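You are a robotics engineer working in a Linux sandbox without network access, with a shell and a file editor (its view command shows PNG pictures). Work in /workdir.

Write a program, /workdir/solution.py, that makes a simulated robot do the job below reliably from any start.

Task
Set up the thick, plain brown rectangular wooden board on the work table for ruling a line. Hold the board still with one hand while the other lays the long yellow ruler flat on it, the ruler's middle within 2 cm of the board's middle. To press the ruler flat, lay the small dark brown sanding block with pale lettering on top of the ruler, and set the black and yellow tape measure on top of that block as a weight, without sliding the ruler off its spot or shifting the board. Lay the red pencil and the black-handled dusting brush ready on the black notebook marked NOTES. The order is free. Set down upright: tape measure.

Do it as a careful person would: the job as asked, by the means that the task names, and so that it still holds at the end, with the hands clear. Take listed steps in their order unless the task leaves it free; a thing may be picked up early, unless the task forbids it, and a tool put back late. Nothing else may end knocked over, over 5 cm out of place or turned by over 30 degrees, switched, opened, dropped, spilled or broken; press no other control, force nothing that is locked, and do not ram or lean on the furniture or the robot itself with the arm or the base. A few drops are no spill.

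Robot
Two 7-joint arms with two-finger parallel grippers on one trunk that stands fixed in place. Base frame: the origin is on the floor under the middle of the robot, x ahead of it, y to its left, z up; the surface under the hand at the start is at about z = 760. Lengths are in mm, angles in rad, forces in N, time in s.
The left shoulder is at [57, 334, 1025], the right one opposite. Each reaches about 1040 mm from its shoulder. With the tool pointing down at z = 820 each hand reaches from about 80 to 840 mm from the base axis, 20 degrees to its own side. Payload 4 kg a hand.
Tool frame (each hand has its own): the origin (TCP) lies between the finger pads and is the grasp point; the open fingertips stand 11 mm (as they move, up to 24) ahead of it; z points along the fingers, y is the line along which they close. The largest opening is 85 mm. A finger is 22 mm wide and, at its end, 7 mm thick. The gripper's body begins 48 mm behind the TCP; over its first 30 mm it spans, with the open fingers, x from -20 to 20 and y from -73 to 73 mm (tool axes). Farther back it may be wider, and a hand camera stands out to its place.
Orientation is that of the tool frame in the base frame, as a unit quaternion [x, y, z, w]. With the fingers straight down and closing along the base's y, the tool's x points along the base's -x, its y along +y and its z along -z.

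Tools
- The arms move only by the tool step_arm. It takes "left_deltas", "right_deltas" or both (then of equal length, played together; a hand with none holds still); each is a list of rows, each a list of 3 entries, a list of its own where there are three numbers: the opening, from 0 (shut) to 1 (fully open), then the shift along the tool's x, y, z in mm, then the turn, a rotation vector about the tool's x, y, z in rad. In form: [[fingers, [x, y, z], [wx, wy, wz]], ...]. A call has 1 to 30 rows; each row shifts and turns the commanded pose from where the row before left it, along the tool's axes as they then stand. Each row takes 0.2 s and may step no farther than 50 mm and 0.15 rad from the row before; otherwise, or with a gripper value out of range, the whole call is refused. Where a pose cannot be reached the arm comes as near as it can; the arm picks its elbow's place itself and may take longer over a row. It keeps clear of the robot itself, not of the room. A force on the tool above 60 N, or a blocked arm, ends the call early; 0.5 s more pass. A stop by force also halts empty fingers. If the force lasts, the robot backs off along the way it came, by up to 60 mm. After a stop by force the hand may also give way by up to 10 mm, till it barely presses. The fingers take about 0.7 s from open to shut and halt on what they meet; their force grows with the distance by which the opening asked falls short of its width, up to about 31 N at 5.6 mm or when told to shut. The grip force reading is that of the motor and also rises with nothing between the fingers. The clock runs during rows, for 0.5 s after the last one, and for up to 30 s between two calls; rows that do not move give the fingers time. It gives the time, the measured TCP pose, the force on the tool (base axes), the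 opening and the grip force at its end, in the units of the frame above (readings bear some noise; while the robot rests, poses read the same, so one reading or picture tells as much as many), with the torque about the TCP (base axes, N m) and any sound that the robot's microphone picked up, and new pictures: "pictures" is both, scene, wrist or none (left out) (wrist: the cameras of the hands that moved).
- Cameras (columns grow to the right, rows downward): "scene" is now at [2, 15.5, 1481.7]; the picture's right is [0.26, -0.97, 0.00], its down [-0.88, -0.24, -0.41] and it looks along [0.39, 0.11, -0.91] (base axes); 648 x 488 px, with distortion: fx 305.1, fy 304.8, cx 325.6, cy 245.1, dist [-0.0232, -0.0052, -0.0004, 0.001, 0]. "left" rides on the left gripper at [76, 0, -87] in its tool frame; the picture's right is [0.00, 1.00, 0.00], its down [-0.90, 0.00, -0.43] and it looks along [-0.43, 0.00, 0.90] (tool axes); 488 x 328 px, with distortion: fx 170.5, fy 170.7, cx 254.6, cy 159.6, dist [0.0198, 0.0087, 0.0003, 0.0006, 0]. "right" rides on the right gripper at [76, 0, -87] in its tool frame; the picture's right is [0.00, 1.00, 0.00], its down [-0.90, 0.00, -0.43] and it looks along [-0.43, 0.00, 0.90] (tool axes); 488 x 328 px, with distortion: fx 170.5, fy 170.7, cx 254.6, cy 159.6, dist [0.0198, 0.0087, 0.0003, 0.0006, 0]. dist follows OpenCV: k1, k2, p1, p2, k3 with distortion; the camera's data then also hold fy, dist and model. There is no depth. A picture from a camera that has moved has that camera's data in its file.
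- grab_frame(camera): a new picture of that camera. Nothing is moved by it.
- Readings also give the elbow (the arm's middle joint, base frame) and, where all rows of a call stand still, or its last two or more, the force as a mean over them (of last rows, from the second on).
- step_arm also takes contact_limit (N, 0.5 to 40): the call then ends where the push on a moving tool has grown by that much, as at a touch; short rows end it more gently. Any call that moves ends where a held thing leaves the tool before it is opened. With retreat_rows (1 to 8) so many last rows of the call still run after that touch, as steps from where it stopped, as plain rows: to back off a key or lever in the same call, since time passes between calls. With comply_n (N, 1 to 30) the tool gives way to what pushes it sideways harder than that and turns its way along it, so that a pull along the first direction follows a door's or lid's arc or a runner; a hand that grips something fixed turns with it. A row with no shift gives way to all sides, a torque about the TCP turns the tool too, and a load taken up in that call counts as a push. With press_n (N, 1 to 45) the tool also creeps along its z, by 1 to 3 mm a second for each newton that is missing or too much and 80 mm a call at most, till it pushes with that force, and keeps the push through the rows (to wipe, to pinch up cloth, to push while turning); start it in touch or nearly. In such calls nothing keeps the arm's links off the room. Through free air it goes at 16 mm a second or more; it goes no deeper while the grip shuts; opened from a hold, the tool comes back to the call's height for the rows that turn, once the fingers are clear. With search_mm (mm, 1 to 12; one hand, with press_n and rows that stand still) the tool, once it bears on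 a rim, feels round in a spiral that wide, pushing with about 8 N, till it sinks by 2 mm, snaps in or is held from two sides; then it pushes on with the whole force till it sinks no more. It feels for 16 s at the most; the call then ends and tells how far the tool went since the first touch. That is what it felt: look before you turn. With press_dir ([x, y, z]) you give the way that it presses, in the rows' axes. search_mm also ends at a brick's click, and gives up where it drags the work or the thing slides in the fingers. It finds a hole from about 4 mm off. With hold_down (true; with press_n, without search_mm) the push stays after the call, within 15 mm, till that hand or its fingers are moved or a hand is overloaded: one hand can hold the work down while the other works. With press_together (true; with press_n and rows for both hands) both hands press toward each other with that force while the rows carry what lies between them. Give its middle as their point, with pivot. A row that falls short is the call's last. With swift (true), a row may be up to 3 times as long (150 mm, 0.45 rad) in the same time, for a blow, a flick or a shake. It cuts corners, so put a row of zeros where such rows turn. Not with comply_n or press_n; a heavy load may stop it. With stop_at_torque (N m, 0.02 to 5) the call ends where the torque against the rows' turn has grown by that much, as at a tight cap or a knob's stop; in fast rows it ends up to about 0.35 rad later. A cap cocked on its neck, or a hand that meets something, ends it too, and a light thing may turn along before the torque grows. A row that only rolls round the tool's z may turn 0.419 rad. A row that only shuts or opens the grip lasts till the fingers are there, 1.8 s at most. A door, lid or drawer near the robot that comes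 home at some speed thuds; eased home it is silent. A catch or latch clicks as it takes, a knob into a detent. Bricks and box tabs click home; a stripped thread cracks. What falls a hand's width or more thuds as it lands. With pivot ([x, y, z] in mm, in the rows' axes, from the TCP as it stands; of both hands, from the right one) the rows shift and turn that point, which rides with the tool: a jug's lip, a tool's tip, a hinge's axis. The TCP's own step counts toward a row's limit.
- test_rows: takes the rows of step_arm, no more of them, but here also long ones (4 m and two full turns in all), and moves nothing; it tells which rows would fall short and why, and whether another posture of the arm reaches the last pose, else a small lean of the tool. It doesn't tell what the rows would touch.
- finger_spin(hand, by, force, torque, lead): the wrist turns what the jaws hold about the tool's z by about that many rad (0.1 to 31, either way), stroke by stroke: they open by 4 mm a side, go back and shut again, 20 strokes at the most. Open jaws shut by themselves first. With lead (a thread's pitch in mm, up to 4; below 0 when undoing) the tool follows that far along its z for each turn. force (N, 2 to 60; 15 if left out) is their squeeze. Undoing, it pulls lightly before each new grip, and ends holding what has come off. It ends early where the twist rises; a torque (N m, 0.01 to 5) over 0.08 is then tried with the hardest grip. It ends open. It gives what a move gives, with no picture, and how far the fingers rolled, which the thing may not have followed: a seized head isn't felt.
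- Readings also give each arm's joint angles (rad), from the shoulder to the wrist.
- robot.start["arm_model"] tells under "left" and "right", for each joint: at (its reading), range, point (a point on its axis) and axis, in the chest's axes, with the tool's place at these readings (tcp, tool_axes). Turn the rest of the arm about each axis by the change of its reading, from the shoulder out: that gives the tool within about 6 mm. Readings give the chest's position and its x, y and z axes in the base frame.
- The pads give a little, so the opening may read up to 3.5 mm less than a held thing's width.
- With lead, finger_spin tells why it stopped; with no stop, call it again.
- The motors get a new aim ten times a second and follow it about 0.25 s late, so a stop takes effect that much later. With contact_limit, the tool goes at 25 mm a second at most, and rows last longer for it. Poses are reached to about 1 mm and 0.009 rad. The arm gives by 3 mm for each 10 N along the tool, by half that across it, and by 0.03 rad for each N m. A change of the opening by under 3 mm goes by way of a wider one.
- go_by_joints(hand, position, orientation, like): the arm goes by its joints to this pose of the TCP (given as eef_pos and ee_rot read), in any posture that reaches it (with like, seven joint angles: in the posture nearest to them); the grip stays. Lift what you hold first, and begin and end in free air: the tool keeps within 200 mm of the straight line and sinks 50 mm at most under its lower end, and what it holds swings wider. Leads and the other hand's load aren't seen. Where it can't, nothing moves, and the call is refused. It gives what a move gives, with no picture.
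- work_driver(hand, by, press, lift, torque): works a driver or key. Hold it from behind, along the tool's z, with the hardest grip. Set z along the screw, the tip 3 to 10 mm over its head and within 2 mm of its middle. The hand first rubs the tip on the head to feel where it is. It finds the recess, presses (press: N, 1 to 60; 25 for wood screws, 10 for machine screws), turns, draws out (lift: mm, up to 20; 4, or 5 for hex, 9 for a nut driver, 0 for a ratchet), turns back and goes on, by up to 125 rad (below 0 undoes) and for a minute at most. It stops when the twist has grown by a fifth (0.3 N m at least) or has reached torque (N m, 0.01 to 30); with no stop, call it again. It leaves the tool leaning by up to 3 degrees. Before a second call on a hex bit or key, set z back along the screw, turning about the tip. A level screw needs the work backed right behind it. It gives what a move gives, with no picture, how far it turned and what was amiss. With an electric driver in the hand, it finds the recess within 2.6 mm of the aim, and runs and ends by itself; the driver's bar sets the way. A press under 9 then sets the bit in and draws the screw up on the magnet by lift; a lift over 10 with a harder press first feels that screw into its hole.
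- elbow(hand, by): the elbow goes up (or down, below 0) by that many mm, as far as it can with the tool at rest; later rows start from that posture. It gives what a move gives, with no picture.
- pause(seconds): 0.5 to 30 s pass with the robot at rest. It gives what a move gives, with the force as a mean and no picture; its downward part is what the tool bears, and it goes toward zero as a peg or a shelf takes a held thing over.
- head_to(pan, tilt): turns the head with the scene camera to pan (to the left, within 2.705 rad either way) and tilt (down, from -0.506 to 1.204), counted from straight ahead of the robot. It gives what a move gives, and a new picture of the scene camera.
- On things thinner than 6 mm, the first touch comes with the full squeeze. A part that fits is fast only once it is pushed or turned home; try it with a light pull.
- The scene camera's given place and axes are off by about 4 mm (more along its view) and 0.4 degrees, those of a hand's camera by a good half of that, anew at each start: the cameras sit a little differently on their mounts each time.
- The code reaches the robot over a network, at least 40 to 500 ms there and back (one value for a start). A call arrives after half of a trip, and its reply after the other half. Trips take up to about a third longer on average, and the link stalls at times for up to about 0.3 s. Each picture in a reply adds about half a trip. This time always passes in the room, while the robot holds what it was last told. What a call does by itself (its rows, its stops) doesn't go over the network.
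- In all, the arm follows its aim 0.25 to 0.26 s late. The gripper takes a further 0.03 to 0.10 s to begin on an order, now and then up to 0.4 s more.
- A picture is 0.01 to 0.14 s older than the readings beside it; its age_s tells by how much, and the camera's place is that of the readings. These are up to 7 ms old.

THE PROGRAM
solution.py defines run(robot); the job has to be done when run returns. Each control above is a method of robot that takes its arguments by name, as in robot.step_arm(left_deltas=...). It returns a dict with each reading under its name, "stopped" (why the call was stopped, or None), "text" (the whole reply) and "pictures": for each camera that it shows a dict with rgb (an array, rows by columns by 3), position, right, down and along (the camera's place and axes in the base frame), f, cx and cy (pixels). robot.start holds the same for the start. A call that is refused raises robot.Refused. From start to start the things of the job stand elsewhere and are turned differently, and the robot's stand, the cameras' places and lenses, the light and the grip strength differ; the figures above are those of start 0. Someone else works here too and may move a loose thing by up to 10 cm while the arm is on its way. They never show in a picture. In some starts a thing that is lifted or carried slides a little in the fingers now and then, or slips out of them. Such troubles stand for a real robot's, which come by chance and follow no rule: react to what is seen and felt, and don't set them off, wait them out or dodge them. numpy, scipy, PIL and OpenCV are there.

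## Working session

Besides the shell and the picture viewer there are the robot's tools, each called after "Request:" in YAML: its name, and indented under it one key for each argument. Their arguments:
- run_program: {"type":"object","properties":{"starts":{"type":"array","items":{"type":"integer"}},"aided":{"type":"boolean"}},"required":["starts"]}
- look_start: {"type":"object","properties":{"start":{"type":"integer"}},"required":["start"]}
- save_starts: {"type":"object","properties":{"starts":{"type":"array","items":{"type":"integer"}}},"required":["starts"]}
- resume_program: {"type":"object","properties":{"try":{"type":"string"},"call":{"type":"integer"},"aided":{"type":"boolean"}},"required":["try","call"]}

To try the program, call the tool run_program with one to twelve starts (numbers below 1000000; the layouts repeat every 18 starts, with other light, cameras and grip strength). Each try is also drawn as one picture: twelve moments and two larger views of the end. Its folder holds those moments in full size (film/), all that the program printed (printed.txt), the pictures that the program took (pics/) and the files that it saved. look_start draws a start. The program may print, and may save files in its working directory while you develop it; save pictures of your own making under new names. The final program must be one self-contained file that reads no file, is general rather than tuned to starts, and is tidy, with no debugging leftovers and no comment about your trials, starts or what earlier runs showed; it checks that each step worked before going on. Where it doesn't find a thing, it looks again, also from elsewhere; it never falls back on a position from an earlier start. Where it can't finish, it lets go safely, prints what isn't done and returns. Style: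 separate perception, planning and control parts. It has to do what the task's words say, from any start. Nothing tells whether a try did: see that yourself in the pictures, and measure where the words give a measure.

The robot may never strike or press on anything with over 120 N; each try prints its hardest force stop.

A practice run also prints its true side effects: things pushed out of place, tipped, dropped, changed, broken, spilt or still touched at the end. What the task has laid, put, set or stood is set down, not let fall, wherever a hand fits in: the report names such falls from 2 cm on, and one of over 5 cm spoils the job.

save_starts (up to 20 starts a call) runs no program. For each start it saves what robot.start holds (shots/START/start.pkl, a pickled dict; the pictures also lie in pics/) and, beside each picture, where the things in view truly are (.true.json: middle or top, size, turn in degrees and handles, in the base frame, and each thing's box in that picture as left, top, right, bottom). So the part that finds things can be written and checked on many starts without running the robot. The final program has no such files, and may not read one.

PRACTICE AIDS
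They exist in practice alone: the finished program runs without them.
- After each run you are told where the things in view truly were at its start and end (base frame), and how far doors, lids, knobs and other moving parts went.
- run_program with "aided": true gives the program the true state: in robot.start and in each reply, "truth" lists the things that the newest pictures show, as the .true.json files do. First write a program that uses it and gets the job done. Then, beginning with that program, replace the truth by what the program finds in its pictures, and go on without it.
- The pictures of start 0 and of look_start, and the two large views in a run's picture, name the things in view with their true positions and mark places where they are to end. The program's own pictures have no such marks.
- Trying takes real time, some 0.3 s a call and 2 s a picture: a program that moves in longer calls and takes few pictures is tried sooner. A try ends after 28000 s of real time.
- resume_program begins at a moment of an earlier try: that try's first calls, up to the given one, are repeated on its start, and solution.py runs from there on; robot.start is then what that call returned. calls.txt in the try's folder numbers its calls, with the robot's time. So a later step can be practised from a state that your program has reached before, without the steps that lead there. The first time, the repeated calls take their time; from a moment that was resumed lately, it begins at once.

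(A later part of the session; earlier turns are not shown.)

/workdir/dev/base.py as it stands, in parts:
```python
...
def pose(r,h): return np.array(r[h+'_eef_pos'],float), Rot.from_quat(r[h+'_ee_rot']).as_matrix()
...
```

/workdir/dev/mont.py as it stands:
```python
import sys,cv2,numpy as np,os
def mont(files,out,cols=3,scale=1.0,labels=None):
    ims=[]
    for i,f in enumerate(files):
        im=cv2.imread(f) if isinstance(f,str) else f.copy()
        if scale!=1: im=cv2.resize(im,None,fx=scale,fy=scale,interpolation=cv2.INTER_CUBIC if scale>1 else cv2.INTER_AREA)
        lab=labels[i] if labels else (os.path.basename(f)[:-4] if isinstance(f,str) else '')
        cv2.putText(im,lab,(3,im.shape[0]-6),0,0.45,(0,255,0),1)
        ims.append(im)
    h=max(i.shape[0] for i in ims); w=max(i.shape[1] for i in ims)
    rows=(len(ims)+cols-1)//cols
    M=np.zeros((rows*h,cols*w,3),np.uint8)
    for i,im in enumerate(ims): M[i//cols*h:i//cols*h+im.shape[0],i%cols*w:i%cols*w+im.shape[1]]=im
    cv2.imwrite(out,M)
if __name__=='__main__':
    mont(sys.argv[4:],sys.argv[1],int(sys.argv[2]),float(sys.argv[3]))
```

Request:
run_program:
  starts: [0]
  aided: true

```text
start 0: the program ran to its end; ended at 73 s after 28 calls; force stops 0; side effects: none; picture: runs/004_start0/film.png
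truly, at the start (base frame, mm): ruler middle [226.0, 494.0, 761.0], turned -90.0 degrees; mahogany blank middle [309.0, 138.0, 775.0], turned -85.0 degrees; sanding block middle [785.0, -280.0, 766.0], turned -86.0 degrees; tape measure middle [368.0, 338.0, 793.0], turned -111.0 degrees; pencil middle [403.0, -4.0, 764.0], turned -169.0 degrees; notebook middle [362.0, -157.0, 766.0], turned 61.0 degrees; dusting brush middle [647.0, 157.0, 771.0], turned -15.0 degrees; oil spray button middle [660.0, -150.0, 877.0], slid to -0.0 (shut 0.0, open 5.0); fretboard oil bottle middle [660.0, -150.0, 813.0], turned 175.0 degrees; microfibre cloth middle [591.0, -94.0, 778.0], its own corners [[521.0, -35.0, 793.0], [537.0, -167.0, 763.0], [678.0, -109.0, 777.0], [642.0, -43.0, 786.0]], 43% lying open; parts box lid middle [710.0, -138.0, 783.0], turned -84.0 degrees; small parts box middle [710.0, -138.0, 770.0], turned -84.0 degrees; wax block middle [738.0, -165.0, 770.0], turned -90.0 degrees; wrench case lid middle [620.0, 357.0, 765.0], turned to 180.0 degrees (shut 0.0, open 180.0); long hex key middle [635.0, 333.0, 766.0], turned -67.0 degrees; guitar pick middle [619.0, 363.0, 764.0], turned -85.0 degrees
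truly, at the end (base frame, mm): ruler middle [226.0, 494.0, 761.0], turned -90.0 degrees; mahogany blank middle [309.0, 138.0, 775.0], turned -85.0 degrees; sanding block middle [785.0, -280.0, 766.0], turned -86.0 degrees; tape measure middle [368.0, 338.0, 793.0], turned -111.0 degrees; pencil middle [403.0, -4.0, 764.0], turned -169.0 degrees; notebook middle [362.0, -157.0, 766.0], turned 61.0 degrees; dusting brush middle [647.0, 157.0, 771.0], turned -15.0 degrees; sanitiser lid middle [604.0, 474.0, 781.0], turned to -0.0 degrees (shut 0.0, open 100.0); winder chuck middle [604.0, 546.0, 785.0], turned to -0.0 degrees (shut 0.0, open 360.0); grey table runner middle [587.0, 520.0, 761.0], turned -93.0 degrees; sanitiser start button middle [632.0, 476.0, 787.0], slid to -0.0 (shut 0.0, open 1.0); sanitiser box middle [607.0, 474.0, 765.0], turned -90.0 degrees; guitar pick middle [619.0, 363.0, 764.0], turned -85.0 degrees; wrench case lid middle [620.0, 357.0, 765.0], turned to 180.0 degrees (shut 0.0, open 180.0); winder trigger middle [672.0, 581.0, 783.0], slid to -0.0 (shut 0.0, open 4.0); string winder middle [676.0, 590.0, 784.0], turned 78.0 degrees
truly, parts that move: oil spray button slides from 0 (shut) to 5 (open) mm: -0 at the start, -0 to -0 on the way, -0 at the end; wrench case lid turns from 0 (shut) to 180 (open) degrees: 180 at the start, 180 to 180 on the way, 180 at the end; sanitiser lid turns from 0 (shut) to 100 (open) degrees: -0 at the start, -0 to -0 on the way, -0 at the end; file case lid turns from 0 (shut) to 180 (open) degrees: 180 at the start, 180 to 180 on the way, 180 at the end; sanitiser start button slides from 0 (shut) to 1 (open) mm: -0 at the start, -0 to -0 on the way, -0 at the end; winder chuck turns from 0 (shut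) to 360 (open) degrees: -0 at the start, -0 to -0 on the way, -0 at the end; winder trigger slides from 0 (shut) to 4 (open) mm: -0 at the start, -0 to -0 on the way, -0 at the end
ht [ 480. -330.  900.] [-3.94159265 -1.2         0.        ] err [-32.9   0.7  32.2] [-0.002  0.375 -0.005] [-0.028, 0.799, -1.091, 2.227, 1.382, 1.73, -2.534] None
right [ 300. -520. 1000.] [-3.14159265  0.          0.        ] err [15.6  0.4 90. ] [ 0.008  0.372 -0.004] [-1.286, 0.754, -1.632, 1.463, 0.648, 2.049, -0.291] None
left [450. 300. 960.] [3.14159265 0.         0.        ] err [ 0.7  0.4 -0.1] [ 0.002 -0.     0.   ] [-0.045, 0.297, -0.152, 1.806, 0.052, 1.042, -0.127] None
left [560. 180. 850.] [ 2.88159265 -0.9         0.        ] err [ 0.4 -0.2 -1.2] [ 0.002 -0.001 -0.002] [0.499, 0.675, 0.25, 2.419, 0.084, -0.84, -0.202] None
left [560. 180. 930.] [2.88159265 0.         0.        ] err [-0.3  0.5 -0.1] [-0.002  0.002  0.003] [0.199, 0.607, -0.152, 1.405, 0.093, 1.138, -0.105] None
left [660. 157. 830.] [ 2.88159265 -0.3         0.        ] err [ 0.4  2.1 -0.5] [0.003 0.004 0.005] [0.218, 0.775, -0.105, 1.492, 0.148, 0.585, -0.138] None
left [660. 157. 930.] [ 2.88159265 -0.3         0.        ] err [ 0.6  1.4 -0.9] [0.002 0.    0.005] [0.208, 0.646, -0.127, 1.382, 0.124, 0.822, -0.112] None
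left [640. 177. 850.] [ 1.31079633 -0.3         0.        ] err [1.5 0.7 0. ] [-0.006  0.002 -0.001] [-0.195, 1.004, -0.691, 1.129, 0.288, 1.159, 1.489] None
left [560. 180. 930.] [2.88159265 0.         0.        ] err [ 0.3  0.6 -0.9] [-0.001 -0.004 -0.003] [0.188, 0.606, -0.168, 1.41, 0.105, 1.129, -0.106] None
left [312. 360. 933.] [2.77459265 0.         0.        ] err [ 1.8  1.9 -1.8] [-0.003 -0.004  0.001] [-0.284, 0.044, -0.157, 2.238, 0.003, 0.859, 0.49] None
left [298. 365. 813.] [ 2.77459265 -0.7         0.        ] err [10.7 -2.6 73.1] [0.16  0.405 0.001] [-0.414, 0.019, -0.072, 2.531, -0.421, 0.419, 1.079] None
left [312. 360. 933.] [2.77459265 0.         0.        ] err [ 56.9 -20.5  55.7] [0.156 0.401 0.003] [0.002, 0.377, -0.113, 1.682, 0.147, 1.506, 0.208] None
left [368. 338. 933.] [1.204 0.    0.   ] err [ 49.2 -18.4  30.9] [ 0.16   0.408 -0.002] [-0.18, 0.562, -0.473, 1.536, 0.283, 1.548, 1.585] None
left [368. 338. 863.] [1.204 0.    0.   ] err [22.1 -8.4 38.9] [ 0.159  0.41  -0.002] [-0.201, 0.592, -0.459, 1.724, 0.312, 1.34, 1.55] None
left [368. 338. 933.] [1.204 0.    0.   ] err [ 49.8 -19.1  32.1] [ 0.158  0.407 -0.   ] [-0.18, 0.56, -0.473, 1.534, 0.281, 1.55, 1.583] None
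left [ 300.  520. 1000.] [3.14159265 0.         0.        ] err [ 86.7 -32.8  79.5] [0.155 0.409 0.002] [-0.215, 0.374, 0.045, 1.379, 0.236, 1.749, 0.257] None
```

```bash
cd /workdir; head -10 runs/004_start0/printed.txt | cut -c1-170; python3 dev/mont.py view/a.png 3 1.3 $(ls runs/004_start0/pics/*.png | grep -v 000_ | grep -v scene); ls runs/004_start0/pics/*scene.png
```

```text
left [ 450.  300. 1000.] [1.57079633 0.         0.        ] err [-0.3  1.2 -0.9] [-0.004 -0.001  0.001] [-0.475, 0.325, -0.717, 1.716, 0.225, 1.183, 1.267] None
right [ 450. -250. 1000.] [-3.14159265  0.          0.        ] err [-0.3  0.2 -0.2] [ 0.004 -0.004 -0.004] [0.063, 0.265, -0.171, 1.709, 0.044, 1.168, -0.248] None
right [450. -80. 950.] [-3.14159265  0.          0.        ] err [1.5 0.9 0.8] [ 0.  0. -0.] [0.421, 0.468, -0.22, 1.581, 0.112, 1.105, -0.668] None
left [450. 130. 960.] [ 1.57079633 -1.57079633  0.        ] err [-1.   0.5 -0.8] [-0.005 -0.003  0.003] [-0.97, 1.44, -1.148, 1.969, -0.532, 0.721, 2.281] None
right [450. -80. 950.] [-1.57079633  0.          0.        ] err [0.8 0.8 0. ] [ 0.    -0.006 -0.003] [0.169, 0.531, -0.62, 1.58, 0.333, 1.134, 0.705] None
right [450. -80. 950.] [-3.14159265  0.          0.        ] err [0.3 0.3 0.7] [ 0.004  0.    -0.006] [0.417, 0.464, -0.22, 1.587, 0.106, 1.1, -0.667] None
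right [450. -80. 950.] [-3.14159265  0.          0.        ] err [0.4 0.2 0.5] [ 0.004  0.002 -0.002] [0.415, 0.466, -0.22, 1.587, 0.106, 1.101, -0.665] None
right [ 400. -250.  950.] [-3.14159265  0.          0.        ] err [ 0.1  0.1 -1.5] [ 0.004 -0.002 -0.   ] [0.082, 0.222, -0.173, 1.951, 0.044, 0.969, -0.274] None
right [ 520. -250.  900.] [-3.14159265 -1.2         0.        ] err [-36.5  -0.1  16. ] [ 0.006  0.375 -0.001] [-0.536, 0.887, -1.487, 2.531, 1.998, 1.36, -2.19] None
right [ 480. -330.  900.] [-3.94159265 -1.2         0.        ] err [-32.9   0.7  32.2] [-0.002  0.375 -0.005] [-0.028, 0.799, -1.091, 2.227, 1.382, 1.73, -2.534] None
runs/004_start0/pics/000_scene.png
runs/004_start0/pics/005_scene.png
runs/004_start0/pics/038_scene.png
```

View /workdir/view/a.png

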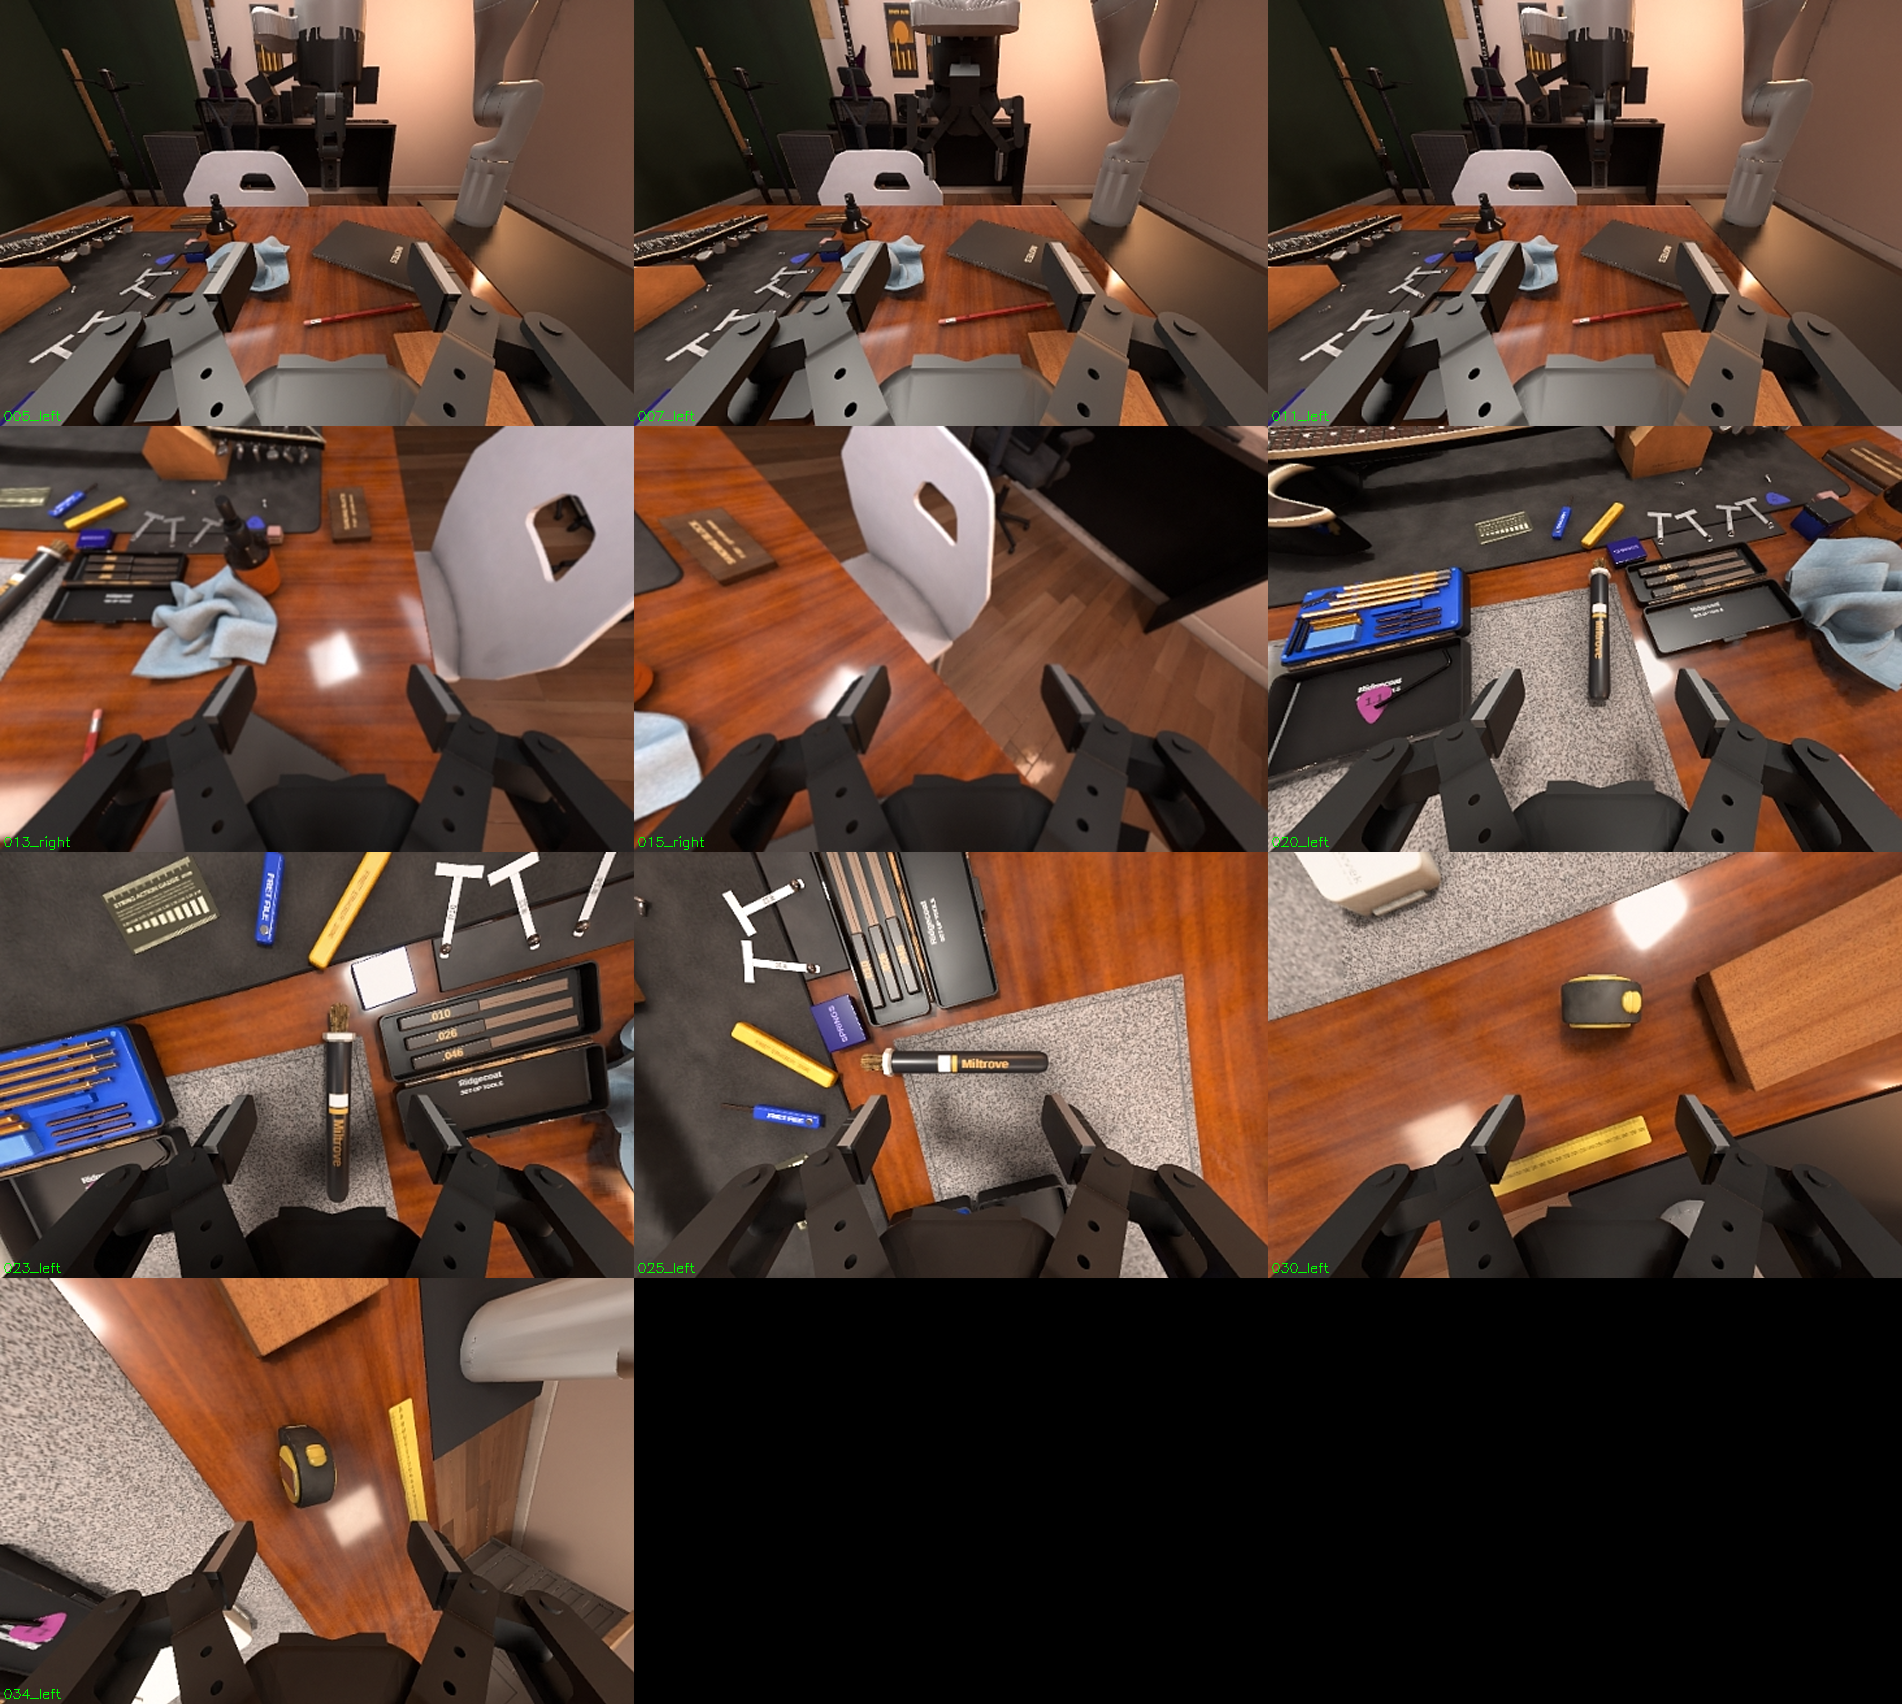

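```bash
cd /workdir; cat > dev/cam.py <<'E'
import numpy as np, cv2
def project(pic,P):
    d=np.asarray(P,float)-pic['position']; z=d@np.array(pic['along']); x=d@np.array(pic['right'])/z; y=d@np.array(pic['down'])/z
    k1,k2,p1,p2,k3=pic['dist']; r2=x*x+y*y; g=1+r2*(k1+r2*(k2+r2*k3))
    return np.stack([pic['f']*(x*g+2*p1*x*y+p2*(r2+2*x*x))+pic['cx'],pic['fy']*(y*g+p1*(r2+2*y*y)+2*p2*x*y)+pic['cy']],-1)
def plane(pic,o,u,v,ur,vr,res):
    U,V=np.meshgrid(np.arange(ur[0],ur[1],res),np.arange(vr[0],vr[1],res))
    px=project(pic,np.array(o)+U[...,None]*np.array(u)+V[...,None]*np.array(v)).astype(np.float32)
    im=cv2.remap(pic['rgb'],px[...,0],px[...,1],cv2.INTER_CUBIC)[...,::-1].copy()
    return im
def grid(im,ur,vr,res,step=20):
    for a in range(int(np.ceil(ur[0]/step))*step,ur[1],step):
        c=int((a-ur[0])/res); im[::4,c]=(0,255,0); cv2.putText(im,str(a),(c-8,10),0,0.33,(0,255,255))
    for a in range(int(np.ceil(vr[0]/step))*step,vr[1],step):
        c=int((a-vr[0])/res); im[c,::4]=(0,255,0); cv2.putText(im,str(a),(0,c),0,0.33,(0,255,255))
    return im
E
cd dev; python3 - <<'E'
import pickle
from cam import *
from base import pose
L=pickle.load(open('../runs/004_start0/log.pkl','rb'))
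out=[]
p,R=pose(L[0],'right')
for i in (0,1,2):
    pic=L[i]['pictures']['left']
    im=plane(pic,p,[1,0,0],[0,0,-1],(-110,120),(-220,40),0.5)
    im=(255*(im/255)**0.6).astype(np.uint8)
    out.append(grid(im,(-110,120),(-220,40),0.5))
pic=L[-2]['pictures']['left']
a=np.radians(-111)
u=np.array([np.cos(a),np.sin(a),0]); n=np.array([-u[1],u[0],0])
pic=L[-3]['pictures']['left']
cv2.imwrite('../view/a.png',np.hstack(out))
for r in L:
    for t in r['truth']:
        if t['name'] in('tape measure','dusting brush'): print(t)
        break
E
```

```text
(no output)
```

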